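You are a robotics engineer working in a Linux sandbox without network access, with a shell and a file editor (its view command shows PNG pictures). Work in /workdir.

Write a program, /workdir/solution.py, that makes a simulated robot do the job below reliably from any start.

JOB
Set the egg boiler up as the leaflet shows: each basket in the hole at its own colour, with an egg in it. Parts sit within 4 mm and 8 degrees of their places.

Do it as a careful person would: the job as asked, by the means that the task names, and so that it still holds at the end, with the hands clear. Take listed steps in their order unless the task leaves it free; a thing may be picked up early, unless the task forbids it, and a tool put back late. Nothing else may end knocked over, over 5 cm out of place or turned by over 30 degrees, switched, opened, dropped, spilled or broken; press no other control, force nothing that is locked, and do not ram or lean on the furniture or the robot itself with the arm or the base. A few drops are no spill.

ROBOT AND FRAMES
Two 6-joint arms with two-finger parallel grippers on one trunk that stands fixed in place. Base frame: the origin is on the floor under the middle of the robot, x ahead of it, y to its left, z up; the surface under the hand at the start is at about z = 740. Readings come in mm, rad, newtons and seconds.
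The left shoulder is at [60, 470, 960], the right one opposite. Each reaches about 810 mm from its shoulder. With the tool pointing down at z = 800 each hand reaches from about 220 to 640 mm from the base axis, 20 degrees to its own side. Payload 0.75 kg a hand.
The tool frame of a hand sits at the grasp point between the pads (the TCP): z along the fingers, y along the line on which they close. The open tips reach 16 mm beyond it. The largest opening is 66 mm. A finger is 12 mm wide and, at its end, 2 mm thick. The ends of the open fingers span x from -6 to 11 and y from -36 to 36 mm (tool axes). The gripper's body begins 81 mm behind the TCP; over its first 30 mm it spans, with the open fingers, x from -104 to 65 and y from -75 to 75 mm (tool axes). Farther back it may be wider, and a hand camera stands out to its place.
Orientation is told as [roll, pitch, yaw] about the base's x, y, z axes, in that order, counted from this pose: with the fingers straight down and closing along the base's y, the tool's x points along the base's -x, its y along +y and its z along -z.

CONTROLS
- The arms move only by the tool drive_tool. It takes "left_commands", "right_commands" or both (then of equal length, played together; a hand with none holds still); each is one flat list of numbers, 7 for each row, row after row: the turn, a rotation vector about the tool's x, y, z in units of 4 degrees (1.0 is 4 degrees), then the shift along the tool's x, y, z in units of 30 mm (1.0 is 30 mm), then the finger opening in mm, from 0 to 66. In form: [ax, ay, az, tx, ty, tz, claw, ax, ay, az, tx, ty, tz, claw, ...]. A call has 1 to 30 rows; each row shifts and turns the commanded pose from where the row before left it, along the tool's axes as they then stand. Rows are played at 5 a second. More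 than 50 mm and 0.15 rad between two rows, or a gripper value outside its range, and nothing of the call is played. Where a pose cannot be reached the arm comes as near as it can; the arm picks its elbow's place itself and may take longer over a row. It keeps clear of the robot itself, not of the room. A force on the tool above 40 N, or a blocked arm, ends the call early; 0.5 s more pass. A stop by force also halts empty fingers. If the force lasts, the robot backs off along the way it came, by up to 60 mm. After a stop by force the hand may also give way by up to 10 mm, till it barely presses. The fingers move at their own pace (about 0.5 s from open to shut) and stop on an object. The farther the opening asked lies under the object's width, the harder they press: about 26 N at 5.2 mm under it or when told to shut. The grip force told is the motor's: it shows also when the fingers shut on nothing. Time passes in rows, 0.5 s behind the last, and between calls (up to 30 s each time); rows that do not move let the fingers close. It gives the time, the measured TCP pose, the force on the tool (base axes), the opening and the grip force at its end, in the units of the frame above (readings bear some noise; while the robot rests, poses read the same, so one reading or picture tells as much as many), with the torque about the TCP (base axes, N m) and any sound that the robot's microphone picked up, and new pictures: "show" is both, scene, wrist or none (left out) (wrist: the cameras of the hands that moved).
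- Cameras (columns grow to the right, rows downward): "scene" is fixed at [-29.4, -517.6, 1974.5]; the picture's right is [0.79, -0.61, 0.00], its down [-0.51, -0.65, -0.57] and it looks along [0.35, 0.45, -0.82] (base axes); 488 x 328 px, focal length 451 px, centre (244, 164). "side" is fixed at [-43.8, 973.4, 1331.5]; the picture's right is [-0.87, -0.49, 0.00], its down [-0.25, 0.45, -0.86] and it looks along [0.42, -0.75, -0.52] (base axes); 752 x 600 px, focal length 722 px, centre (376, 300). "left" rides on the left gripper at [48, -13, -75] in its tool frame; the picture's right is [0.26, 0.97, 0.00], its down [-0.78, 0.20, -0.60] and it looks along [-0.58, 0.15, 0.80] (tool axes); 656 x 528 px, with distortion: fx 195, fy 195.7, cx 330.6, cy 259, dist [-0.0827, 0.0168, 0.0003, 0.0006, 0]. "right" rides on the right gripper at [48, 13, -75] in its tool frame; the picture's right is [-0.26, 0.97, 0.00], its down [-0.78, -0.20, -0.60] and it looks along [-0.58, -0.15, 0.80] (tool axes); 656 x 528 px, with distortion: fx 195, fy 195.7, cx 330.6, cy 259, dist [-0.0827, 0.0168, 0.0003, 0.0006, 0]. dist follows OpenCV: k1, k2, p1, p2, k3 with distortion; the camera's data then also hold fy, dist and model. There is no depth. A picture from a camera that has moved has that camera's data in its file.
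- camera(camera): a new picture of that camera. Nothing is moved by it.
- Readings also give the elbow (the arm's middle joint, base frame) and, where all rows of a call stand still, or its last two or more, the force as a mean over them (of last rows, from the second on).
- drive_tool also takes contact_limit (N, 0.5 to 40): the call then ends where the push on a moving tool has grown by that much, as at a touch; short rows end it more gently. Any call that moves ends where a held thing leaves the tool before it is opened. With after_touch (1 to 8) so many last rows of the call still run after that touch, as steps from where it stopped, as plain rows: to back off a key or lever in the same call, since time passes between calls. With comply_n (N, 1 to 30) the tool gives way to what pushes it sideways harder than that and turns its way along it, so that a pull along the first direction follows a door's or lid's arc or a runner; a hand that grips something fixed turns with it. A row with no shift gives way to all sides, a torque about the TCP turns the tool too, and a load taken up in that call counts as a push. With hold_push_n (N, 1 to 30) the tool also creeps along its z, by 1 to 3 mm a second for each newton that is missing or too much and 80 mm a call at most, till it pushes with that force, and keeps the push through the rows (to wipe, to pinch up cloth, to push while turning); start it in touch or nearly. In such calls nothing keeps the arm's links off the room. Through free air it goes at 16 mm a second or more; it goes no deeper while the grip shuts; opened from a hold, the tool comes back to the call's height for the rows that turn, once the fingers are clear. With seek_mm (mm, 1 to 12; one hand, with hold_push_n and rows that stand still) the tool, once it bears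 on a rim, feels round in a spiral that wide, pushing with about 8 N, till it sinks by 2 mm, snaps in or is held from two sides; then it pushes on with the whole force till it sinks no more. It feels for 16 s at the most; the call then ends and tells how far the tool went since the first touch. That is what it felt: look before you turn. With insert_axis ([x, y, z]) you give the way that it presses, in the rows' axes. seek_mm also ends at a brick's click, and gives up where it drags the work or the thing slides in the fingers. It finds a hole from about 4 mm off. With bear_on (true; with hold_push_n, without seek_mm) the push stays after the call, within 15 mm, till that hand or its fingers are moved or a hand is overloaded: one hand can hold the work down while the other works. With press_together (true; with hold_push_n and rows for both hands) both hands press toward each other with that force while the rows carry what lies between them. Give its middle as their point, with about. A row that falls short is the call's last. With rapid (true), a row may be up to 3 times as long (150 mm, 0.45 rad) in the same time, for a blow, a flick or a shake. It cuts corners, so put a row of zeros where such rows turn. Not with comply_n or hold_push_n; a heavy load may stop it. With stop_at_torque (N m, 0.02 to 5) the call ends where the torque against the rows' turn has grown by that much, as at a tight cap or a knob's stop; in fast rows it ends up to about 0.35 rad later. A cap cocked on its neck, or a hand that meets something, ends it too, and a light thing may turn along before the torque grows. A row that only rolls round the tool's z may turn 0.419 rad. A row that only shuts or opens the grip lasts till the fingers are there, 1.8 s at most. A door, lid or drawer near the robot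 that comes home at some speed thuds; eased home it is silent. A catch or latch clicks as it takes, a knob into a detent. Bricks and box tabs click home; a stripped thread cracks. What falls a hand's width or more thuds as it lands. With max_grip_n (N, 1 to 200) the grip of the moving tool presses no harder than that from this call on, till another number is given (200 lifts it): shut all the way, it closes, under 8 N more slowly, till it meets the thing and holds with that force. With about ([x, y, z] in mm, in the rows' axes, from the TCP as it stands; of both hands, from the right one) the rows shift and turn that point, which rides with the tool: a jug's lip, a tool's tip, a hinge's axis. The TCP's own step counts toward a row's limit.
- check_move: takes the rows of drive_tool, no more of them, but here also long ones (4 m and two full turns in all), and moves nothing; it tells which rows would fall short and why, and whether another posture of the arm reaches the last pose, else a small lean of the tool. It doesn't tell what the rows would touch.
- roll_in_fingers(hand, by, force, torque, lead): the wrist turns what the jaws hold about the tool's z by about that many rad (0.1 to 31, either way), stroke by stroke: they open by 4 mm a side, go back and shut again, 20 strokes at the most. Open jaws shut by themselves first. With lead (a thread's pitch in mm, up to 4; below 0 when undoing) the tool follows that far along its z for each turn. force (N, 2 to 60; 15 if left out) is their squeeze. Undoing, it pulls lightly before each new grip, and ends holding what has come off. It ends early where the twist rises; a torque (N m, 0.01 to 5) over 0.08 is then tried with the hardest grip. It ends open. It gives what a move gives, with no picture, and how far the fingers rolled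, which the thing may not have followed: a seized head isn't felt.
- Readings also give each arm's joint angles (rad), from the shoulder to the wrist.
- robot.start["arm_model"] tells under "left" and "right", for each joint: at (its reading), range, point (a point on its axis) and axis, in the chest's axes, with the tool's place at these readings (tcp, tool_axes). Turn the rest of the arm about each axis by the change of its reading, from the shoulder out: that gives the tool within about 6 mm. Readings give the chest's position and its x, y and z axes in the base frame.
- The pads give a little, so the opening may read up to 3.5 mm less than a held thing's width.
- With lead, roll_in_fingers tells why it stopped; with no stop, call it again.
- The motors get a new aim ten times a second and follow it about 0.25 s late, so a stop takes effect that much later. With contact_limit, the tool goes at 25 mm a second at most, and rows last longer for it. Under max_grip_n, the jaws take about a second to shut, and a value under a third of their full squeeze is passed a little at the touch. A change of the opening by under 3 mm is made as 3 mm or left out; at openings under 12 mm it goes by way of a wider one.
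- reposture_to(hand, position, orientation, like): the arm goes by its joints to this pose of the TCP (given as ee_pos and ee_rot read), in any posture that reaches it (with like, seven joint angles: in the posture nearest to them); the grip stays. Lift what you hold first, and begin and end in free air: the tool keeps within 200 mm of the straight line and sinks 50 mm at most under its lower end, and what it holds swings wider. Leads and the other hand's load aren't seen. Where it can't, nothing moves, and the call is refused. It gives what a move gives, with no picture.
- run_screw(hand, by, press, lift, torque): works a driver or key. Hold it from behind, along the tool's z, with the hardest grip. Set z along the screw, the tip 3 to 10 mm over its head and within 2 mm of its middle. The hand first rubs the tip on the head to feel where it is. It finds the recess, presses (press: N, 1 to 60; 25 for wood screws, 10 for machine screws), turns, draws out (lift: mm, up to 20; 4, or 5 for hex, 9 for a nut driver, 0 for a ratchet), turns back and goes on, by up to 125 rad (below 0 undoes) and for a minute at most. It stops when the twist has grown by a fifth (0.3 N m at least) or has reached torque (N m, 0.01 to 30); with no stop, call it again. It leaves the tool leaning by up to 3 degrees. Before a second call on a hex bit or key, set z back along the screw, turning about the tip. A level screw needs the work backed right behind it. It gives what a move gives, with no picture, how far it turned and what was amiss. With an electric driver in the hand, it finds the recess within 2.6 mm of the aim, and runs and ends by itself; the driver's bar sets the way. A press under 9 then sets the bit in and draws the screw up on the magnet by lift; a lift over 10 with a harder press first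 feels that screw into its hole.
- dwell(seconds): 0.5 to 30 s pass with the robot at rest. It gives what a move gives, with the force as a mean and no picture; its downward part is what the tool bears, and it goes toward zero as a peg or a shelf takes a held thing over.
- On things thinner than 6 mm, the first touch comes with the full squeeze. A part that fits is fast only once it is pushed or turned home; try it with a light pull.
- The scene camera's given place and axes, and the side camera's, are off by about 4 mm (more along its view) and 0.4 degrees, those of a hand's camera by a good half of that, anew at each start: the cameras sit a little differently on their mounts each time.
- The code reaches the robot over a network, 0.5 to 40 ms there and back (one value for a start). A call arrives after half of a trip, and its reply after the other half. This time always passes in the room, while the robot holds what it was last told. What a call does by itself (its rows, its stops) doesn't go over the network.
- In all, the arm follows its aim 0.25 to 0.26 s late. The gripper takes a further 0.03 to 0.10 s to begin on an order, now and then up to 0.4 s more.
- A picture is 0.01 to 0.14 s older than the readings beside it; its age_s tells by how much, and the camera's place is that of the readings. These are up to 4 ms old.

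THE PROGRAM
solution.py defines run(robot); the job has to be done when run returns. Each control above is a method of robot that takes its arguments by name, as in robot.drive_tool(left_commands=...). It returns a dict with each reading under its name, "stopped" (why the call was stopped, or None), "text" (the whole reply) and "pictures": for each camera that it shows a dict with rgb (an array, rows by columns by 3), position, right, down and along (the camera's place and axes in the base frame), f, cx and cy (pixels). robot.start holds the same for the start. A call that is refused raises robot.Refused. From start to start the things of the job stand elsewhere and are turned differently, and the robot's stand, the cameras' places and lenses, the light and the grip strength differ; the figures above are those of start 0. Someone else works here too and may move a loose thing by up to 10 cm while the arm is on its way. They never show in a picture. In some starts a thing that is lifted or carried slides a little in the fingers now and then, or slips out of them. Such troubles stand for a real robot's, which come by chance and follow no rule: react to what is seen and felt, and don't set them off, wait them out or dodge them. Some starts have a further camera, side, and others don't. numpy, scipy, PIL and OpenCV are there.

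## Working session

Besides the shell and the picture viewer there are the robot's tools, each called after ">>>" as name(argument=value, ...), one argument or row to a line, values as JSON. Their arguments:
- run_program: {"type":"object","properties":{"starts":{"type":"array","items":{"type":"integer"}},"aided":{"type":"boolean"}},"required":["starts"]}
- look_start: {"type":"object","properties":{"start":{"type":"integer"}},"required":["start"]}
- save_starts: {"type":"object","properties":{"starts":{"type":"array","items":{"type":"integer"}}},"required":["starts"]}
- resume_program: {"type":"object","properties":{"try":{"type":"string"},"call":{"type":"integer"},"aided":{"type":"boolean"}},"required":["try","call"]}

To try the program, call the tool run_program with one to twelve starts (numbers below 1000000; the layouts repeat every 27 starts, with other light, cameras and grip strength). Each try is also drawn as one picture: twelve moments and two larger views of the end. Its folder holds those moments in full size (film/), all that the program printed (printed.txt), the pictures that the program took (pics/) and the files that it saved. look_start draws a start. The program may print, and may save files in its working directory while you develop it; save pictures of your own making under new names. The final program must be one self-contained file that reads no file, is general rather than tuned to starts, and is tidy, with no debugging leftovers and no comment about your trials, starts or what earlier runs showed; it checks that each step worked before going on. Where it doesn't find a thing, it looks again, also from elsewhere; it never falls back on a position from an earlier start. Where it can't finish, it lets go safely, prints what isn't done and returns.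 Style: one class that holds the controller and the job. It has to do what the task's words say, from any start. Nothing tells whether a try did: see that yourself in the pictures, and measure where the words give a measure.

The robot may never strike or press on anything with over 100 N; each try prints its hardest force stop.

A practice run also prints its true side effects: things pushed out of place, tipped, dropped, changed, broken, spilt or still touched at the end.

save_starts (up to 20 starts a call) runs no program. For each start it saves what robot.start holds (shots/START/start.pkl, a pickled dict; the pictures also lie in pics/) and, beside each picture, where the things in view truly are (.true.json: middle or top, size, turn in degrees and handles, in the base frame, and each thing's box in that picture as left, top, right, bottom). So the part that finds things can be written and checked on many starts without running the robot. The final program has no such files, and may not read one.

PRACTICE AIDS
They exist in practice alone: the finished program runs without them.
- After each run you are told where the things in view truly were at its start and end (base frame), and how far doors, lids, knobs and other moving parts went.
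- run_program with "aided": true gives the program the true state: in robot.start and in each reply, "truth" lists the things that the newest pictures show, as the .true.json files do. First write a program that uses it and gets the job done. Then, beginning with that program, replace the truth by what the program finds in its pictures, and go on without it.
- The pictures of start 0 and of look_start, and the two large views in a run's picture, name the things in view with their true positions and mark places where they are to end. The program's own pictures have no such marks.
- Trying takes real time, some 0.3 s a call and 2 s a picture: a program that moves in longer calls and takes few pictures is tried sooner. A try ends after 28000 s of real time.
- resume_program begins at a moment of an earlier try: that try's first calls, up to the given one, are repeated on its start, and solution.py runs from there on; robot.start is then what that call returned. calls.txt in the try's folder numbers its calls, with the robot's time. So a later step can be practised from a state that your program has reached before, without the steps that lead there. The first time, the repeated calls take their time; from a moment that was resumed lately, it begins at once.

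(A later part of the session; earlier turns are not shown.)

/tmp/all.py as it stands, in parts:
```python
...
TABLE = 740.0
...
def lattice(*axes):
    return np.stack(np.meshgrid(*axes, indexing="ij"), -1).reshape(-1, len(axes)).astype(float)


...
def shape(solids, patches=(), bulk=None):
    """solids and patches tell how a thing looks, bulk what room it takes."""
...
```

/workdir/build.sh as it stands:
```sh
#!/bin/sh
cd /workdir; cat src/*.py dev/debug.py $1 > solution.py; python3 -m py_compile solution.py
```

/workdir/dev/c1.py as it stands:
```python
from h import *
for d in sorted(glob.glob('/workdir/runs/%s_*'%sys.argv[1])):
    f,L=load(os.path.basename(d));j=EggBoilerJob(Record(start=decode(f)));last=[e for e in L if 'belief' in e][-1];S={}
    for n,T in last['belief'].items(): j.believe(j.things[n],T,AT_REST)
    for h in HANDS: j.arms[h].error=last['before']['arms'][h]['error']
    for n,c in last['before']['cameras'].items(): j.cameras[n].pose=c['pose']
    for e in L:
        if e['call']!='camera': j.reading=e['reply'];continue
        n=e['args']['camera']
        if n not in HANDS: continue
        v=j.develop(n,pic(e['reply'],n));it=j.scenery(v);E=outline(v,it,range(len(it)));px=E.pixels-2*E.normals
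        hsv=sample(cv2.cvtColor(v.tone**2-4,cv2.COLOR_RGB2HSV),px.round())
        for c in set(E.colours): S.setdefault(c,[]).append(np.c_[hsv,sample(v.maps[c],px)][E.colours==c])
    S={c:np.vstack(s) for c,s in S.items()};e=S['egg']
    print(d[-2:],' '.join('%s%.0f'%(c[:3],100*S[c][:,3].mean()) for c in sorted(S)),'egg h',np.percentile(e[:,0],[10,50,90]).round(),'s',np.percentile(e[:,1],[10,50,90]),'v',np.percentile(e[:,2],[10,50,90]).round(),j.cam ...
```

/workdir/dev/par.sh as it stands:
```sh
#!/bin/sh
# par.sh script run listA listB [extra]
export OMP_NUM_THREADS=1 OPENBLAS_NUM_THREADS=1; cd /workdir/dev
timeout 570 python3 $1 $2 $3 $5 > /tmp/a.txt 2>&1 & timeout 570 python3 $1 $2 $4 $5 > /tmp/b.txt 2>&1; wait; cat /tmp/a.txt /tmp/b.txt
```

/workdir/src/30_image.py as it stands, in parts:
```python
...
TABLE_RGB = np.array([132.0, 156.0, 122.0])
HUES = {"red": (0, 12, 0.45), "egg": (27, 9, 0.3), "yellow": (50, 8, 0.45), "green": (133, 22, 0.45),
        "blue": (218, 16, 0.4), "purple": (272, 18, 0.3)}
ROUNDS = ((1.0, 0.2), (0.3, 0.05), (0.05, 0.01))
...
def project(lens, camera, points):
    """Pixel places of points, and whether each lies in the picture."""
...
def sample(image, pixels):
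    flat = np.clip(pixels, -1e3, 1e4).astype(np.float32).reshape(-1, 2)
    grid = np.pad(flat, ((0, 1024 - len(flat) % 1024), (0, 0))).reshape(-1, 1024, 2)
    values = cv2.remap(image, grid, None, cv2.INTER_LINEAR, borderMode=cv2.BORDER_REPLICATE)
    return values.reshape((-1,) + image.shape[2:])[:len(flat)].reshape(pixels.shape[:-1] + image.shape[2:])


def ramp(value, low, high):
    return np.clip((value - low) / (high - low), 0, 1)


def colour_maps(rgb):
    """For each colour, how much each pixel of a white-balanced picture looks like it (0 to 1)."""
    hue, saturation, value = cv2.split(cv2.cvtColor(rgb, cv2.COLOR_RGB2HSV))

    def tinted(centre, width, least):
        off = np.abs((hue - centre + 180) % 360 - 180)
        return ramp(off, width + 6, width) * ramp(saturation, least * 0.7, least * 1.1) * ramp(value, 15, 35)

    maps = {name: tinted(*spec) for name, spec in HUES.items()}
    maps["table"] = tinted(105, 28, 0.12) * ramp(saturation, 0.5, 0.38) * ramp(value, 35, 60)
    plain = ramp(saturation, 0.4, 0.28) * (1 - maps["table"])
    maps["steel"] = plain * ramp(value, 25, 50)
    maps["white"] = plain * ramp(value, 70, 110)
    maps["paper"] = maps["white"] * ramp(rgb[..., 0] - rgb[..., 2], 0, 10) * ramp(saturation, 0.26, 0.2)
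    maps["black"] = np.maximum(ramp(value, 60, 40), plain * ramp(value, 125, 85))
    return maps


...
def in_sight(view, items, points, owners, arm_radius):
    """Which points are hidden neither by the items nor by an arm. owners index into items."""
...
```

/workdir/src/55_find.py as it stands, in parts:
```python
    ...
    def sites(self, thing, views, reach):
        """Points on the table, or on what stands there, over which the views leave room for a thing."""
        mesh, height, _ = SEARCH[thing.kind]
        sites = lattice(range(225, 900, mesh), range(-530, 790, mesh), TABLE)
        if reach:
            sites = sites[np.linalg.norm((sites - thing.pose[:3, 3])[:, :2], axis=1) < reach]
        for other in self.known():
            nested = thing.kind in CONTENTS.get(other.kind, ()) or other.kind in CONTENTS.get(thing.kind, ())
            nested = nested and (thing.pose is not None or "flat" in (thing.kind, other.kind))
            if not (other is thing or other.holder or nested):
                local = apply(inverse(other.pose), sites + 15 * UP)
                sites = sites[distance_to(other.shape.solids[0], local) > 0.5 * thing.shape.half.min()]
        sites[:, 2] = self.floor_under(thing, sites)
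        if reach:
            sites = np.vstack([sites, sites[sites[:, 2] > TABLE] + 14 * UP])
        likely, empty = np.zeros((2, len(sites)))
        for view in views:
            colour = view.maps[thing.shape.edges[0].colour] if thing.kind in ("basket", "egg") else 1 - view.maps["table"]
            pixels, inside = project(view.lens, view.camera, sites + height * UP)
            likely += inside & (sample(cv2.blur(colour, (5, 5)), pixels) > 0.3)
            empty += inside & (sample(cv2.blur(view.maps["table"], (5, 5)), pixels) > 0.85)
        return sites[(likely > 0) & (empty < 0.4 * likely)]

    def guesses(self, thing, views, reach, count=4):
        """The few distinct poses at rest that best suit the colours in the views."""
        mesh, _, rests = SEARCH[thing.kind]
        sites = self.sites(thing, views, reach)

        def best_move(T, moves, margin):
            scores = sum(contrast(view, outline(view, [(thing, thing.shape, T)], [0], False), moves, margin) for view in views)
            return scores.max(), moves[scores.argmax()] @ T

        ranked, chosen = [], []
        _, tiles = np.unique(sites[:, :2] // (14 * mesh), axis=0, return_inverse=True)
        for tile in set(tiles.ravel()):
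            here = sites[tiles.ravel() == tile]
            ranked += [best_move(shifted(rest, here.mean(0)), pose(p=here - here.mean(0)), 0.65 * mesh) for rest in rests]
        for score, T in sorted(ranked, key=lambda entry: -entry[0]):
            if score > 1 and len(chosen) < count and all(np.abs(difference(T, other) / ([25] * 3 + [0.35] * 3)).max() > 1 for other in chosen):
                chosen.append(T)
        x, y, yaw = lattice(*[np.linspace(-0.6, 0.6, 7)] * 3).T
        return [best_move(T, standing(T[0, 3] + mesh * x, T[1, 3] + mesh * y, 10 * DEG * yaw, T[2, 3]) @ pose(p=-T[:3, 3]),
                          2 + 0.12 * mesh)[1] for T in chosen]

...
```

```bash
cd /workdir/dev && python3 - <<'E'
s=open('c1.py').read()
s=s[:s.index("    print(d[-2:]")]+'''    A.append(S)
for c in sorted(A[0]):
    X=[S[c] for S in A if c in S];q=np.array([np.percentile(np.c_[(x[:,0]+60)%360-60,x[:,1:]],[15,50,85],axis=0) for x in X])
    print(c,*['%s %s'%(n,np.array([q[:,0,k].min(),q[:,1,k].min(),q[:,1,k].max(),q[:,2,k].max()]).round(2 if k%2 else 0)) for k,n in enumerate('hsvm')])
'''
s=s.replace("from h import *","from h import *\nA=[]")
open('c1.py','w').write(s)
E
python3 c1.py 008
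```

```text
black h [ 57.  89.  99. 138.] s [0.06 0.17 0.21 0.31] v [ 31.  51.  64. 116.] m [0.   0.63 0.9  1.  ]
blue h [126. 217. 220. 221.] s [0.38 0.56 0.64 0.8 ] v [ 75. 114. 147. 198.] m [0. 1. 1. 1.]
egg h [32. 34. 38. 46.] s [0.33 0.42 0.47 0.51] v [ 87. 141. 157. 208.] m [0.   0.63 1.   1.  ]
green h [111. 121. 126. 219.] s [0.34 0.51 0.56 0.72] v [ 74.  95. 138. 170.] m [0.   0.79 1.   1.  ]
paper h [ 58.  62.  83. 110.] s [0.07 0.08 0.14 0.19] v [122. 148. 193. 208.] m [0.   0.69 1.   1.  ]
purple h [113. 266. 270. 272.] s [0.21 0.46 0.51 0.65] v [ 64.  95. 173. 186.] m [0. 1. 1. 1.]
red h [ 3.  5.  7. 24.] s [0.41 0.68 0.73 0.88] v [ 85. 126. 139. 196.] m [0. 1. 1. 1.]
steel h [ 50.  64.  99. 198.] s [0.04 0.07 0.11 0.18] v [ 95. 148. 215. 290.] m [0.23 0.98 1.   1.  ]
white h [ 56.  68.  98. 142.] s [0.05 0.07 0.15 0.33] v [107. 147. 182. 252.] m [0.   0.83 1.   1.  ]
yellow h [48. 51. 55. 78.] s [0.08 0.65 0.73 0.92] v [112. 158. 181. 234.] m [0.   0.98 1.   1.  ]
```

```bash
cd /workdir && sed -i 's/^TABLE_RGB = .*/TABLE_RGB = np.array([136.0, 156.0, 132.0])/' src/30_image.py && cd dev && python3 - <<'E'
s=open('c1.py').read()
s=s.replace("px=E.pixels-2*E.normals","px=E.pixels-3*E.normals\n        G=lattice(range(280,700,15),range(-330,560,15),TABLE);u,ok=project(v.lens,v.camera,G);ok&=in_sight(v,it,G,np.full(len(G),-1),48);px=np.vstack([px,u[ok]]);E.colours=np.r_[E.colours,['table']*ok.sum()];R=sample(v.tone**2-4,px.round())")
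s=s.replace("np.c_[hsv,sample(v.maps[c],px)]","np.c_[hsv,1-np.maximum(R[:,0],R[:,2])/R[:,1]]").replace("'hsvm'","'hsvg'")
open('c1.py','w').write(s)
E
python3 c1.py 008
```

```text
black h [ 36.  94. 116. 242.] s [0.03 0.1  0.15 0.25] v [ 31.  49.  70. 130.] g [-0.09 -0.01  0.02  0.13]
blue h [129. 220. 223. 224.] s [0.45 0.64 0.74 0.86] v [ 80. 120. 154. 220.] g [-1.51 -1.05 -0.8   0.25]
egg h [26. 28. 31. 36.] s [0.33 0.42 0.48 0.51] v [ 97. 150. 166. 216.] g [-0.37 -0.33 -0.26 -0.15]
green h [116. 125. 129. 222.] s [0.24 0.53 0.59 0.74] v [ 66.  91. 123. 179.] g [-0.81  0.45  0.52  0.63]
paper h [ -5.  32.  86. 212.] s [0.   0.01 0.08 0.1 ] v [127. 155. 196. 212.] g [-0.05 -0.03 -0.    0.03]
purple h [238. 265. 268. 270.] s [0.35 0.54 0.59 0.69] v [ 69. 103. 193. 204.] g [-2.26 -1.46 -1.19 -0.55]
red h [ 1.  2.  3. 13.] s [0.46 0.71 0.77 0.89] v [ 87. 124. 141. 212.] g [-5.88 -2.64 -1.91 -0.75]
steel h [-37.  33. 210. 288.] s [0.01 0.03 0.12 0.16] v [ 95. 144. 219. 324.] g [-0.13 -0.05 -0.02  0.02]
table h [ 69. 109. 114. 221.] s [0.05 0.14 0.15 0.17] v [ 85. 152. 158. 175.] g [-0.03  0.12  0.13  0.14]
white h [ 24.  48. 204. 246.] s [0.01 0.03 0.09 0.3 ] v [105. 138. 178. 250.] g [-0.07 -0.02 -0.    0.06]
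yellow h [45. 48. 51. 60.] s [0.11 0.7  0.79 0.97] v [108. 154. 173. 243.] g [-0.28 -0.18 -0.11 -0.02]
```

```bash
cd /workdir && python3 - <<'E'
s=open('src/30_image.py').read()
s=s.replace('''"red": (0, 12, 0.45), "egg": (27, 9, 0.3), "yellow": (50, 8, 0.45), "green": (133, 22, 0.45),
        "blue": (218, 16, 0.4), "purple": (272, 18, 0.3)''','''"red": (2, 11, 0.45), "egg": (30, 9, 0.28), "yellow": (52, 8, 0.47), "green": (128, 20, 0.42),
        "blue": (220, 16, 0.4), "purple": (268, 18, 0.3)''')
s=s.replace('''    maps["table"] = tinted(105, 28, 0.12) * ramp(saturation, 0.5, 0.38) * ramp(value, 35, 60)
''','''    red, green, blue = cv2.split(rgb)
    maps["table"] = ramp(np.maximum(red, blue) / (green + 1), 0.95, 0.905) * ramp(saturation, 0.45, 0.33) * ramp(value, 40, 70)
''')
s=s.replace("ramp(rgb[..., 0] - rgb[..., 2], 0, 10) * ramp(saturation, 0.26, 0.2)","ramp(blue - red, 10, 2) * ramp(saturation, 0.2, 0.15)")
open('src/30_image.py','w').write(s)
s=open('src/55_find.py').read()
s=s.replace("lattice(range(225, 900, mesh)","lattice(np.arange(210 + thing.shape.half.min(), 900, mesh)")
s=s.replace("reach, count=4)","reach, count=6)")
open('src/55_find.py','w').write(s)
E
dev/par.sh r1.py 008 32,33,35,36 43,45,49,50
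```

```text
32 119s gauge 5.8 med 1.0 egg 6(1,5|58) MISSING [] leaf [ 1. -5.] | bo80 pa73 ra83 re78 ye82 gr78 bl79 pu78 eg83 eg84 eg82 eg85 eg81 eg83 fl74 wh73 le81
33 121s gauge 2.8 med 0.9 egg 5(2,11|97) MISSING [] leaf [-2.  2.] | bo77 pa75 ra84 re80 ye81 gr78 bl77 pu79 eg78 eg80 eg78 eg81 eg72 eg78 fl74 wh78 le81
35 122s gauge 2.4 med 1.8 pan(3,0|0) rack(3,0|0) blue(3,0|0) egg 3(3,0|0) MISSING ['flat'] leaf [1. 4.] | bo73 pa73 ra83 re77 ye80 gr79 bl74 pu81 eg81 eg82 eg83 eg81 eg79 eg80 wh72 le72
36 130s gauge 4.1 med 0.9 rack(3,0|0) MISSING [] leaf [3. 3.] | bo71 pa72 ra83 re78 ye82 gr75 bl80 pu78 eg84 eg85 eg81 eg83 eg81 eg79 fl74 wh75 le78
43 116s gauge 8.0 med 1.2 blue(3,2|0) egg 6(1,5|97) MISSING [] leaf [7. 6.] | bo79 pa72 ra83 re79 ye80 gr79 bl78 pu79 eg85 eg84 eg81 eg80 eg85 eg78 fl75 wh77 le81
45 110s gauge 2.7 med 1.1 egg 1(1,2|97) egg 3(1,1|97) egg 4(2,1|97) MISSING [] leaf [3. 1.] | bo73 pa75 ra84 re79 ye82 gr79 bl75 pu80 eg81 eg84 eg80 eg81 eg80 eg78 fl74 wh78 le79
49 85s gauge 4.0 med 1.2 egg 4(2,16|97) egg 6(1,9|82) MISSING [] leaf [] | bo75 pa78 ra85 re76 ye81 gr80 bl78 pu79 eg83 eg83 eg84 eg79 eg84 eg78 fl76 wh77 le79
50 114s gauge 4.0 med 1.4 pan(3,0|0) egg 3(0,1|97) MISSING [] leaf [3. 2.] | bo75 pa73 ra82 re78 ye83 gr77 bl78 pu80 eg83 eg80 eg81 eg81 eg84 eg84 fl76 wh78 le78
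```

```bash
cd /workdir/dev; export OMP_NUM_THREADS=1 OPENBLAS_NUM_THREADS=1; python3 r1.py 008 35 guessflat,found,poor; cd ..; ./build.sh
```

```text
[0 8] 5 found boiler [527.6 240.2 740. ] -72.14 0.09 89.60 0.73
[0 8] 5 found pan [360.6 489.7 740. ] 75.25 0.02 40.64 0.60
[0 8] 5 found rack [567.6 -15.3 740. ] 89.56 0.05 72.50 0.56
[0 8] 5 found red [338.8 139.2 740. ] 164.38 0.01 16.11 0.80
[0 8] 5 found yellow [340.8 -24.3 740. ] 145.02 0.02 17.80 0.81
[0 8] 5 found green [323.8 380.9 740. ] -151.75 0.01 13.46 0.79
[0 8] 5 found purple [385.8  54.5 740. ] -87.34 0.02 17.64 0.85
[0 8] 6 poor pan 145.47 0.19
[0 8] 6 poor rack 74.92 0.24
[0 8] 6 found blue [ 462.  -191.2  740. ] -172.54 0.02 36.26 0.83
[0 33] 8 found pan [498.3 247.8 750.3] 107.90 3.05 152.38 0.59
[0 40] 10 found rack [373.4 532.5 740.5] 70.90 0.48 243.56 0.86
[0 46] 12 found pan [487.8 304.6 775.2] 16.05 5.23 76.70 0.65
[0 55] 17 found pan [525.5 164.2 765.3] 18.78 3.35 38.88 0.72
[0 58] 19 found pan [582.2 559.3 739.8] 90.22 0.04 414.19 0.73
[0 58] 19 found egg 1 [ 384.7 -128.9  740. ] 5.75 0.00 121.50 0.81
[0 58] 19 found egg 2 [ 538.8 -225.7  739.9] 5.25 0.01 59.56 0.82
[0 58] 19 found egg 3 [603.6 -26.7 743.1] 5.58 0.01 55.58 0.81
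[0 58] 19 found egg 4 [600.3  40.2 743.5] -5.88 0.01 41.41 0.83
[0 58] 19 found egg 5 [536.8 -28.8 743.1] 0.42 0.01 49.36 0.79
[0 58] 19 found egg 6 [534.4  37.5 743.2] -1.97 0.01 42.43 0.81
[0 58] 19 guess flat [563.6 -29.3 740. ] 97.51 0.22 370.46 0.53
[0 58] 19 guess flat [766.9 217.5 740. ] 93.12 0.16 491.29 0.45
[0 58] 19 guess flat [ 413.7 -433.3  739.7] 0.20 0.30 599.44 0.17
[0 58] 19 guess flat [ 666.2 -433.   739.8] 0.14 0.52 516.72 0.29
[0 58] 19 guess flat [ 486.6 -433.2  739.8] 0.15 0.54 574.52 0.18
[0 58] 19 guess flat [776.5 345.5 740.1] 48.83 0.15 468.67 0.36
[0 58] 19 found white [301.6 261.3 740.2] -77.84 0.24 223.06 0.72
[0 58] 19 found leaflet [795.2 284.1 740.7] -87.33 0.45 504.89 0.71
35 107s gauge 2.4 med 1.8 pan(3,0|0) rack(3,0|0) blue(3,0|0) egg 3(3,0|0) MISSING ['flat'] leaf [1. 4.] | bo73 pa73 ra83 re77 ye80 gr79 bl74 pu81 eg81 eg82 eg83 eg81 eg79 eg80 wh72 le72
```

>>> run_program(
  starts=[14,21,45,30],
  aided=true,
)

```text
start 14: the program ran to its end; ended at 793 s after 670 calls; force stops 0; side effects: none; picture: runs/009_start14/film.png
truly, at the start (base frame, mm): egg boiler middle [478.0, 307.0, 774.0], turned -90.0 degrees; water pan middle [579.0, 658.0, 775.0], turned 85.0 degrees; basket rack middle [336.0, 576.0, 786.0], turned -78.0 degrees; egg basket middle [298.0, 136.0, 791.0], turned -143.0 degrees; egg basket middle [335.0, -19.0, 791.0], turned -60.0 degrees; egg basket middle [297.0, 386.0, 791.0], turned -116.0 degrees; egg basket middle [324.0, -146.0, 791.0], turned 113.0 degrees; egg basket middle [294.0, 252.0, 791.0], turned 13.0 degrees; egg basket middle [377.0, 107.0, 791.0], turned 0.0 degrees; brown egg middle [467.0, 76.0, 772.0], turned -90.0 degrees; brown egg middle [467.0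, 10.0, 772.0], turned -90.0 degrees; brown egg middle [500.0, -173.0, 768.0], turned -45.0 degrees; brown egg middle [600.0, 83.0, 768.0], turned 103.0 degrees; brown egg middle [533.0, 10.0, 772.0], turned -90.0 degrees; brown egg middle [637.0, -31.0, 768.0], turned 38.0 degrees; egg flat middle [500.0, 10.0, 749.0], turned -90.0 degrees
truly, at the end (base frame, mm): egg boiler middle [478.0, 307.0, 774.0], turned -90.0 degrees; water pan middle [477.0, 308.0, 795.0], turned 90.0 degrees; basket rack middle [476.0, 307.0, 810.0], turned -90.0 degrees; egg basket middle [515.0, 369.0, 815.0], turned -90.0 degrees; egg basket middle [515.0, 307.0, 815.0], turned -90.0 degrees; egg basket middle [515.0, 244.0, 815.0], turned -85.0 degrees; egg basket middle [437.0, 370.0, 815.0], turned 88.0 degrees; egg basket middle [438.0, 307.0, 815.0], turned 91.0 degrees; egg basket middle [432.0, 244.0, 821.0], turned 90.0 degrees; brown egg middle [467.0, 76.0, 772.0], turned -90.0 degrees; brown egg middle [467.0, 10.0, 772.0], turned -90.0 degrees; brown egg middle [500.0, -173.0, 768.0], turned -45.0 degrees; brown egg middle [600.0, 83.0, 768.0], turned 103.0 degrees; brown egg middle [533.0, 10.0, 772.0], turned -90.0 degrees; brown egg middle [637.0, -31.0, 768.0], turned 38.0 degrees; egg flat middle [500.0, 10.0, 749.0], turned -90.0 degrees
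Traceback (most recent call last):
  File "solution.py", line 1539, in run
    main(rec.job)
    ~~~~^^^^^^^^^
  File "solution.py", line 1547, in main
    job.run()
    ~~~~~~~^^
  File "solution.py", line 1470, in run
    self.work()
    ~~~~~~~~~^^
  File "solution.py", line 1456, in work
    self.advance(*step)
    ~~~~~~~~~~~~^^^^^^^
  File "solution.py", line 1434, in advance
    self.place(thing, route.stations)
    ~~~~~~~~~~^^^^^^^^^^^^^^^^^^^^^^^
  File "solution.py", line 1348, in place
    cost, station, seat = self.destination(hand, stations)
                          ~~~~~~~~~~~~~~~~^^^^^^^^^^^^^^^^
  File "solution.py", line 1207, in destination
    grasp = Record(pose=inverse(thing.pose), width=self.width(hand), cost=0)
                                ^^^^^^^^^^
AttributeError: 'NoneType' object has no attribute 'pose'

start 21: the program ran to its end; ended at 2366 s after 1569 calls; force stops 0; side effects: none; picture: runs/009_start21/film.png
truly, at the start (base frame, mm): egg boiler middle [475.0, 67.0, 774.0], turned -93.0 degrees; water pan middle [561.0, 480.0, 775.0], turned 121.0 degrees; basket rack middle [325.0, 391.0, 786.0], turned -93.0 degrees; egg basket middle [277.0, 1.0, 791.0], turned 4.0 degrees; egg basket middle [358.0, -248.0, 791.0], turned -64.0 degrees; egg basket middle [302.0, 164.0, 791.0], turned 93.0 degrees; egg basket middle [406.0, -386.0, 791.0], turned 93.0 degrees; egg basket middle [293.0, 83.0, 791.0], turned -104.0 degrees; egg basket middle [328.0, -139.0, 791.0], turned -58.0 degrees; brown egg middle [454.0, -127.0, 772.0], turned -90.0 degrees; brown egg middle [454.0, -193.0, 772.0], turned -90.0 degrees; brown egg middle [454.0, -259.0, 772.0], turned -90.0 degrees; brown egg middle [520.0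, -128.0, 772.0], turned -90.0 degrees; brown egg middle [602.0, -216.0, 768.0], turned 157.0 degrees; brown egg middle [558.0, -401.0, 768.0], turned -171.0 degrees; egg flat middle [487.0, -193.0, 749.0], turned -90.0 degrees
truly, at the end (base frame, mm): egg boiler middle [475.0, 66.0, 774.0], turned -93.0 degrees; water pan middle [475.0, 66.0, 795.0], turned 88.0 degrees; basket rack middle [475.0, 65.0, 810.0], turned 87.0 degrees; egg basket middle [517.0, 126.0, 815.0], turned -92.0 degrees; egg basket middle [627.0, 65.0, 759.0], turned 63.0 degrees; egg basket middle [511.0, 0.0, 815.0], turned -96.0 degrees; egg basket middle [439.0, 129.0, 815.0], turned 89.0 degrees; egg basket middle [437.0, 67.0, 815.0], turned 87.0 degrees; egg basket middle [434.0, 3.0, 815.0], turned 92.0 degrees; brown egg middle [512.0, 126.0, 796.0], turned 50.0 degrees; brown egg middle [445.0, 129.0, 796.0], turned 66.0 degrees; brown egg middle [441.0, 67.0, 796.0], turned 37.0 degrees; brown egg middle [507.0, 0.0, 796.0], turned -13.0 degrees; brown egg middle [598.0, 24.0, 761.0], turned -148.0 degrees; brown egg middle [438.0, 3.0, 796.0], turned -13.0 degrees
Not done: yellow is not in its place in rack.
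Not done: egg 4 is not in its place in yellow.

start 45: the program ran to its end; ended at 320 s after 196 calls; force stops 0; side effects: none; picture: runs/009_start45/film.png
truly, at the start (base frame, mm): egg boiler middle [543.0, 299.0, 774.0], turned -95.0 degrees; water pan middle [645.0, 636.0, 775.0], turned -90.0 degrees; basket rack middle [373.0, 647.0, 786.0], turned 86.0 degrees; egg basket middle [357.0, 182.0, 791.0], turned -110.0 degrees; egg basket middle [355.0, 0.0, 791.0], turned 111.0 degrees; egg basket middle [329.0, 449.0, 791.0], turned 43.0 degrees; egg basket middle [398.0, -177.0, 791.0], turned 42.0 degrees; egg basket middle [326.0, 335.0, 791.0], turned -61.0 degrees; egg basket middle [368.0, 93.0, 791.0], turned -77.0 degrees; brown egg middle [442.0, 95.0, 761.0], turned 62.0 degrees; brown egg middle [430.0, -12.0, 761.0], turned 86.0 degrees; brown egg middle [442.0, -127.0, 761.0], turned 99.0 degrees; brown egg middle [615.0, 119.0, 768.0], turned 10.0 degrees; brown egg middle [579.0, -23.0, 772.0], turned -89.0 degrees; brown egg middle [664.0, -49.0, 768.0], turned 20.0 degrees; egg flat middle [546.0, -24.0, 749.0], turned -89.0 degrees
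truly, at the end (base frame, mm): egg boiler middle [543.0, 299.0, 774.0], turned -95.0 degrees; water pan middle [545.0, 299.0, 795.0], turned -95.0 degrees; basket rack middle [543.0, 297.0, 810.0], turned 85.0 degrees; egg basket middle [589.0, 355.0, 815.0], turned -96.0 degrees; egg basket middle [581.0, 293.0, 815.0], turned -95.0 degrees; egg basket middle [329.0, 449.0, 791.0], turned 43.0 degrees; egg basket middle [398.0, -177.0, 791.0], turned 42.0 degrees; egg basket middle [326.0, 335.0, 791.0], turned -61.0 degrees; egg basket middle [368.0, 93.0, 791.0], turned -77.0 degrees; brown egg middle [442.0, 95.0, 761.0], turned 62.0 degrees; brown egg middle [430.0, -12.0, 761.0], turned 86.0 degrees; brown egg middle [442.0, -127.0, 761.0], turned 99.0 degrees; brown egg middle [615.0, 119.0, 768.0], turned 10.0 degrees; brown egg middle [579.0, -23.0, 772.0], turned -89.0 degrees; brown egg middle [664.0, -49.0, 768.0], turned 20.0 degrees
Not done: pan is not in its place in boiler.
Not done: rack is not in its place in pan.
Not done: red is not in its place in rack.
Not done: yellow is not in its place in rack.
Not done: green is not in its place in rack.
Not done: blue is not in its place in rack.
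Not done: white is not in its place in rack.
Not done: purple is not in its place in rack.
Not done: egg 3 is not in its place in red.
Not done: egg 1 is not in its place in green.
Not done: egg 6 is not in its place in blue.
Not done: egg 4 is not in its place in purple.
Not done: egg 2 is not in its place in yellow.
Not done: egg 5 is not in its place in white.

start 30: the program ran to its end; ended at 2884 s after 1973 calls; force stops 0; side effects: eb blue on the floor; eb egg4 on the floor; picture: runs/009_start30/film.png
truly, at the start (base frame, mm): egg boiler middle [531.0, 234.0, 774.0], turned -100.0 degrees; water pan middle [674.0, 534.0, 775.0], turned -174.0 degrees; basket rack middle [416.0, 531.0, 786.0], turned -68.0 degrees; egg basket middle [333.0, 95.0, 791.0], turned 82.0 degrees; egg basket middle [366.0, -134.0, 791.0], turned -103.0 degrees; egg basket middle [350.0, 285.0, 791.0], turned 15.0 degrees; egg basket middle [333.0, -221.0, 791.0], turned -41.0 degrees; egg basket middle [327.0, 182.0, 791.0], turned -74.0 degrees; egg basket middle [399.0, -23.0, 791.0], turned -152.0 degrees; brown egg middle [515.0, 7.0, 772.0], turned -86.0 degrees; brown egg middle [477.0, -77.0, 768.0], turned 90.0 degrees; brown egg middle [468.0, -234.0, 768.0], turned 165.0 degrees; brown egg middle [605.0, 68.0, 763.0], turned -149.0 degrees; brown egg middle [630.0, -62.0, 768.0], turned 83.0 degrees; brown egg middle [566.0, -205.0, 768.0], turned -174.0 degrees; egg flat middle [553.0, -56.0, 749.0], turned -86.0 degrees
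truly, at the end (base frame, mm): egg boiler middle [532.0, 234.0, 774.0], turned -100.0 degrees; water pan middle [533.0, 232.0, 795.0], turned 80.0 degrees; basket rack middle [531.0, 232.0, 810.0], turned 80.0 degrees; egg basket middle [580.0, 289.0, 815.0], turned -83.0 degrees; egg basket middle [569.0, 223.0, 815.0], turned -108.0 degrees; egg basket middle [559.0, 164.0, 815.0], turned -100.0 degrees; egg basket middle [493.0, 239.0, 815.0], turned 93.0 degrees; egg basket middle [482.0, 177.0, 815.0], turned 78.0 degrees; brown egg middle [311.0, 178.0, 768.0], turned 68.0 degrees; brown egg middle [554.0, 164.0, 796.0], turned 81.0 degrees; brown egg middle [564.0, 225.0, 796.0], turned -92.0 degrees; brown egg middle [217.0, 759.0, 21.0], turned -13.0 degrees; brown egg middle [575.0, 288.0, 796.0], turned -43.0 degrees; brown egg middle [499.0, 239.0, 796.0], turned 59.0 degrees
Not done: red is not in its place in rack.
Not done: yellow is not in its place in rack.
Not done: blue is not in its place in rack.
Not done: white is not in its place in rack.
Not done: egg 1 is not in its place in blue.
Not done: egg 6 is not in its place in purple.
```

```bash
cd /workdir
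for s in 14 21 45 30; do echo == $s; grep -E "route|SETBACK|STOP|SOUND|REFUSED" runs/009_start$s/notes.txt | cut -c1-90 | awk '{printf "%s; ", $0} END {print ""}' | sed 's/route //g; s/  */ /g' | cut -c1-3300; done
```

```text
== 14
[19 51] pan boiler left 0.55 3 [365.9 0.2 5. ]; [60 124] rack pan left 0.31 12 [303.9 0.5 12.6]; [99 168] red rack left 0.30 12 [320.7 0.4 52.6]; [134 206] red rack left 0.32 12 [4.4 0.8 8.7]; [154 226] yellow rack left 0.38 12 [378.9 0.8 31.1]; [196 273] green rack left 0.33 12 [262.7 0.7 25.8]; [233 314] blue rack left 1.02 12 [531.1 0.3 22.7]; [269 358] blue rack left 0.30 12 [1. 1. 6.1]; [290 380] yellow rack left 0.31 12 [1.5 0.9 5.9]; [310 403] white rack left 0.31 12 [163.7 1.4 75.8]; [348 443] red rack left 0.40 12 [ 5.1 4.6 13.2]; [368 468] yellow rack left 0.38 12 [6.2 3.3 3. ]; [406 507] yellow rack left 0.40 12 [6.6 1.8 0.4]; [446 551] yellow rack left 0.31 12 [1.3 0.6 8.1]; [467 572] green rack left 0.37 12 [5.7 0.9 1.8]; [487 591] purple rack left 0.30 12 [156.4 0.5 91.7]; [506 616] SETBACK the place has changed; [506 616] red rack left 0.31 12 [4.7 2.2 3.1]; [533 644] green rack left 0.37 12 [6.6 0.3 3.4]; [566 677] green rack left 0.34 12 [6. 2. 2.5]; [587 697] blue rack left 0.37 12 [3.4 3.5 6.4]; [607 722] yellow rack left 0.31 12 [3.8 1.3 1.1]; [628 747] yellow rack left 0.31 12 [1.1 1. 5.6]; [649 768] white rack left 0.30 12 [2.6 1.1 6.3]; [670 793] purple rack left 0.30 12 [853.5 177.3 167.7]; [670 793] CRASH Traceback (most recent call last): File "solution.py", line 1539, in run ; 
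== 21
[19 49] pan boiler left 0.56 3 [423.5 0.5 33.8]; [24 87] SETBACK the place has changed; [37 104] pan boiler left 0.56 3 [350.2 0.4 33.3]; [73 154] rack pan left 0.44 12 [360.2 1.8 0.3]; [109 197] red rack left 0.49 12 [271.7 0.2 97.3]; [149 249] yellow rack right 3.89 12 [353.5 0.6 30.1]; [183 293] yellow rack left 1.18 22 [228.3 0.3 131.6]; [224 344] green rack left 1.99 22 [261.5 0.5 174.3]; [255 384] SETBACK the place has changed; [259 390] green rack right 2.00 12 [824.1 139.4 16.6]; [278 414] green rack right 1.72 12 [211.3 0.4 126.7]; [319 465] blue rack right 1.80 12 [518.5 0.6 8.7]; [356 507] white rack left 0.33 12 [158.3 1. 166.8]; [395 557] purple rack right 0.44 12 [190.5 0.4 144.7]; [431 603] red rack left 0.63 12 [3.8 0.7 2.1]; [460 650] egg 2 red right 6.82 43 [265.8 0.5 0.4]; [498 695] egg 2 red left 3.80 43 [228.8 0.5 3. ]; [539 751] blue rack left 0.31 12 [3.9 1.2 5.6]; [567 795] green rack left 2.19 22 [4.6 0.6 0.2]; [588 826] green rack left 2.02 12 [ 1.4 0.5 10.7]; [609 850] egg 5 green right 7.42 43 [135.2 0.6 0.7]; [646 899] red rack left 0.48 12 [4.2 2.2 0.1]; [669 930] yellow rack left 1.28 12 [4.3 1.4 0.8]; [691 956] egg 5 green left 4.58 43 [216.5 1.5 2.5]; [732 1003] blue rack left 0.31 12 [4.2 0.2 1.8]; [761 1046] purple rack left 0.46 12 [1.6 1.4 5.6]; [783 1076] egg 1 blue right 7.31 43 [328.2 0. 2.5]; [820 1123] egg 1 blue left 4.12 43 [162.8 0.1 0.9]; [870 1199] egg 3 purple right 11.44 43 [267.8 0.5 1.7]; [910 1249] egg 4 yellow right 5.75 43 [296.9 0.6 1.6]; [947 1293] egg 4 yellow left 2.49 43 [215.1 0.5 3.4]; [1000 1367] yellow rack left 4.55 22 [ 56.4 0.8 176.7]; [1038 1424] yellow rack left 1.07 12 [252.4 0.6 134.1]; [1065 1458] SETBACK it does not go in; [1069 1464] yellow rack left 1.16 12 [859.6 159.9 88.2]; [1080 1477] SETBACK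 it does not go in; [1084 1483] yellow rack left 1.15 12 [860.8 158.8 95.6]; [1093 1494] SETBACK it does not go in; [1097 1500] yellow rack left 1.16 12 [857. 161.1 104.8]; [1106 1510] SETBACK it does not go in; [1110 1517] blue rack left 0.31 12 [1.4 0.9 6.4]; [1191 1722] egg 6 white right 5.40 43 [485.3 0.5 3. ]; [1223 1781] egg 3 white left 14.49 43 [62.9 0.6 0.4]; [1326 2026] white rack left 0.35 12 [ 43.7 0.4 102.3]; [1331 2048] SETBACK the place has changed; [1335 2054] white rack left 0.34 12 [45.2 0.1 87.4]; [1343 2062] SETBACK the fingers met something; [1347 2068] red rack left 0.57 12 [1.6 0.6 7.6]; [1379 2114] white rack left 0.39 12 [27.5 12.1 29.4]; [1399 2160] SETBACK the place has changed; [1399 2160] white rack left 0.45 12 [825.5 166. 89.8]; [1413 2178] SETBACK it does not go in; [1417 2184] white rack left 0.36 12 [832.5 159.8 86.3]; [1440 2209] purple rack left 0.46 12 [0.8 0.6 5.5]; [1461 2231] purple rack left 0.57 12 [7.1 0.6 1.9]; [1498 2266] egg 3 purple left 7.79 43 [154.6 0.3 0.5]; [1540 2318] white rack left 0.35 12 [ 2.1 1.4 10.7]; 
== 45
[19 51] pan boiler left 0.61 3 [353.9 0.9 5.7]; [56 122] rack pan left 0.31 12 [389.4 1.2 2. ]; [94 165] red rack left 0.46 12 [293.2 0.4 14.2]; [131 205] yellow rack left 0.82 12 [361.6 0.6 154.2]; 
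== 30
[19 48] pan boiler left 1.02 3 [333.7 0.1 74.3]; [57 120] rack pan left 0.32 12 [321.8 1.7 31.5]; [104 175] red rack left 0.43 12 [309.3 0.9 180. ]; [141 227] red rack left 0.75 12 [6.5 0.8 3. ]; [175 260] yellow rack left 3.39 12 [415.8 0.4 2.7]; [212 304] green rack left 0.91 12 [235.3 1.2 114.2]; [246 343] green rack left 1.13 22 [6.2 2.6 4.1]; [285 382] blue rack right 3.15 12 [557.3 0.3 120.9]; [322 428] red rack left 0.38 12 [7.8 4.4 4.8]; [327 442] SETBACK the place has changed; [336 454] red rack left 0.55 12 [5. 2.1 9.6]; [357 485] red rack left 0.63 12 [6.3 0.5 1.2]; [394 520] yellow rack left 0.86 12 [6.6 0.5 0.1]; [436 563] green rack left 1.04 22 [5.9 1.3 7. ]; [458 586] blue rack left 0.31 12 [317.7 2. 61. ]; [491 624] red rack left 0.78 12 [4.5 5.3 1.7]; [512 649] red rack left 0.57 12 [6.4 0.9 2.3]; [548 686] red rack left 0.59 12 [5.5 1.3 4. ]; [570 706] red rack left 0.62 12 [6.8 1.1 0.4]; [607 742] green rack left 1.04 22 [3.8 2.7 2.2]; [628 765] white rack left 0.30 12 [185.2 1.1 154.4]; [667 808] purple rack left 1.24 22 [215.7 0.3 128.2]; [705 850] egg 5 red left 5.69 43 [285.6 0.9 1.1]; [746 895] yellow rack left 0.71 12 [1.9 0.3 6.4]; [768 922] egg 1 green right 6.94 43 [255.1 1.2 2.8]; [806 967] egg 1 green left 3.98 43 [336.2 1.3 3.5]; [846 1019] yellow rack left 0.62 12 [1.2 0.8 6.2]; [867 1043] green rack left 1.02 22 [1.6 1.2 8.8]; [888 1066] egg 5 red left 7.17 43 [4. 1.4 2.8]; [901 1083] SETBACK the place has changed; [917 1124] egg 5 red left 16.88 43 [ 4.9 16. 0.2]; [925 1142] SETBACK the place has changed; [935 1162] egg 6 blue left 14.26 43 [276.4 65.6 1.3]; [973 1217] yellow rack left 0.65 12 [5.1 1. 0. ]; [994 1243] egg 6 blue left 4.20 43 [231.8 1.9 0.6]; [1040 1308] green rack left 4.32 22 [ 52.4 6.8 175. ]; [1087 1382] green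 rack left 0.89 22 [276.7 0.1 55.7]; [1128 1430] white rack left 0.40 12 [3.4 6. 3.3]; [1130 1434] SETBACK the place has changed; [1130 1434] white rack left 1.82 22 [ 75.5 1.5 167.2]; [1132 1440] SETBACK the place has changed; [1173 1563] blue rack left 0.30 12 [ 45.9 0.5 101.6]; [1176 1598] SETBACK the place has changed; [1217 1721] blue rack left 0.31 12 [ 50.6 5.2 168.8]; [1240 1785] SETBACK it does not go in; [1240 1785] blue rack left 0.30 12 [903.6 177.9 62.8]; [1245 1792] SETBACK it does not go in; [1245 1792] blue rack left 0.30 12 [910.8 173. 47.2]; [1252 1802] SETBACK it does not go in; [1252 1802] blue rack left 0.30 12 [907.3 175.1 97.8]; [1257 1810] SETBACK it does not go in; [1257 1810] blue rack left 0.30 12 [903.2 175.8 159.6]; [1262 1820] SETBACK it does not go in; [1262 1820] white rack left 1.30 22 [ 57.5 9.8 105.6]; [1263 1820] SOUND heard thud; [1265 1823] SOUND heard thud; [1281 1842] SETBACK the grip missed; [1294 1863] white rack left 0.38 12 [ 56.7 9.8 111.6]; [1297 1884] SETBACK the place has changed; [1321 1956] purple rack left 0.31 12 [ 2.2 0.7 10.2]; [1349 2004] egg 4 purple right 10.65 43 [280.7 0.3 1. ]; [1402 2088] egg 5 purple left 15.24 43 [68.5 0.2 1.8]; [1444 2151] yellow rack left 0.59 12 [8.9 1.4 8.7]; [1446 2158] SETBACK the place has changed; [1446 2158] yellow rack left 0.87 22 [ 2.5 2.1 14.2]; [1467 2186] green rack left 1.05 22 [5.5 2.2 8.3]; [1509 2251] egg 6 red left inf 43 [19.4 40.4 0.5]; [1509 2251] SETBACK there is no way to move i
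```

```bash
cd /workdir && sed -n '/^\[17[0-9] /,$p' runs/009_start45/notes.txt | grep -v guess | cut -c1-220 | head -40
```

```text
[170 257] hop l z909 err [-1.3 -0.7 -2.8] [-0.4 -1.3  0.2] trim [1.3 1.1 1.3]
[171 257] refit boiler 0.52 0.76 [-2.7 -6.5  4.7 -6.7  2.3 -1.2]
[171 257] refit pan 0.42 0.70 [ 2.1 -1.4 -0.8  5.3 -2.6  1. ]
[171 257] refit egg 3 0.18 0.70 [ 0.2 -7.   2.7 -1.4 -0.8  5.4]
[171 257] look left boil:65/0.74 pan:80/0.78 rack:193/0.64 red:34/0.83 yell:55/0.79 egg3:17/0.69 egg6:3/0.11 whit:51/0.71
[171 257] released yellow [578.4 280.  766.8] 1.84
[173 261] refit rack 0.51 0.68 [ 0.3 12.3 -0.1  0.1  0.  -1.1]
[173 261] look scene boil:90/0.68 pan:42/0.57 rack:46/0.69 red:11/0.78 yell:16/0.81 gree:26/0.66 blue:4/0.84 egg1:8/0.77 egg2:6/0.85 egg3:8/0.69 egg4:8/0.80 egg5:8/0.81 flat:48/0.74 whit:23/0.74
[174 261] refit pan 0.30 0.57 [ -5.6   2.3 -11.9   0.3  -7.7   1.6]
[174 261] refit rack 0.30 0.58 [ 6.3  1.   7.9  6.3  8.8 -0.7]
[174 261] refit red 0.52 0.85 [-2.4  0.5 -6.6 -1.   0.5  2.6]
[174 261] look side boil:123/0.72 pan:56/0.57 rack:22/0.57 red:10/0.85 yell:9/0.83 gree:47/0.80 blue:29/0.81 egg1:11/0.78 egg2:7/0.77 egg3:8/0.60 egg4:10/0.76 egg5:5/0.84 flat:22/0.77 whit:38/0.76
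[176 266] refit pan 0.34 0.69 [-14.8  -4.1  18.7   2.4  10.5  -1.8]
[176 266] refit rack 0.44 0.65 [ 10.6   1.5 -15.6  -7.9 -10.   -1. ]
[176 266] look left boil:179/0.61 pan:115/0.64 rack:107/0.67 red:27/0.63 yell:21/0.87 egg1:17/0.76 egg2:12/0.85 egg3:19/0.57 egg5:11/0.79 egg6:9/0.69 flat:101/0.76
[178 268] refit pan 0.48 0.63 [ 3.9 -1.7  0.1  0.  -0.1  1. ]
[178 268] look left boil:143/0.64 pan:70/0.62 rack:54/0.67 red:18/0.85 yell:12/0.82 gree:54/0.74 egg1:15/0.70 egg2:12/0.85 egg3:15/0.71 egg4:8/0.81 egg5:11/0.78 egg6:10/0.78 flat:95/0.76 whit:65/0.77
[180 271] refit pan 0.47 0.64 [-6.1 -0.9 -0.1  0.   0.3 -0.1]
[180 271] refit white 0.29 0.70 [ 0.7  3.4 -0.  -0.1 -0.  -0.5]
[180 271] look left boil:152/0.70 pan:93/0.64 rack:54/0.66 red:21/0.73 yell:18/0.86 blue:17/0.84 egg1:15/0.78 egg2:10/0.84 egg3:17/0.63 egg4:13/0.65 egg5:9/0.79 egg6:3/0.71 flat:82/0.77 whit:32/0.70
[180 271] found purple [365.6  87.4 739.8] -77.68 0.17 205.61 0.81
[182 280] refit boiler 0.52 0.77 [0.5 7.3 0.1 0.3 0.1 0.1]
[182 280] found pan [533.  289.1 779.9] 83.04 7.58 186.26 0.58
[182 280] poor rack 180.29 0.23
[182 280] found red [580.  349.5 771. ] -100.18 5.04 40.17 0.84
[182 280] found yellow [573.5 290.2 769.5] -94.21 0.82 63.58 0.63
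[182 280] look left boil:49/0.75 pan:190/0.60 red:18/0.85 yell:61/0.67 purp:18/0.54 egg1:26/0.77 egg3:35/0.78 flat:103/0.77
[184 288] refit boiler 0.52 0.67 [-3.4 -3.4  3.8 -2.5  4.2 -1.4]
[184 288] found pan [553.6 319.6 773.5] 84.89 0.92 72.36 0.71
[184 288] found rack [544.1 290.9 764.4] 84.58 0.18 213.55 0.65
[184 288] found red [584.4 350.2 764.5] -93.21 0.76 75.24 0.80
[184 288] refit yellow 0.32 0.79 [ 4.2 -0.3  0.   0.   0.  -7.6]
[184 288] look left boil:17/0.24 pan:82/0.66 rack:197/0.65 red:75/0.82 yell:14/0.80 gree:22/0.70 blue:14/0.81 purp:17/0.85 egg1:11/0.75 egg2:9/0.85 egg3:4/0.82 egg4:9/0.74 flat:41/0.72 whit:65/0.67
[186 297] refit boiler 0.40 0.61 [-0.2 -4.2 -0.8  0.8  0.1  1.4]
[186 297] found pan [536.4 283.  769. ] 83.62 3.50 105.16 0.61
[186 297] poor rack 198.98 0.19
[186 297] found red [579.3 341.9 769.8] -100.25 3.93 58.14 0.60
[186 297] found yellow [576.2 285.  765.7] -85.96 3.28 51.65 0.84
[186 297] look left boil:31/0.76 pan:146/0.59 red:54/0.60 yell:50/0.84 gree:47/0.82 whit:72/0.73
[188 303] refit pan 0.46 0.60 [ 4.5  8.  -0.  -0.1  0.  -0.4]
```

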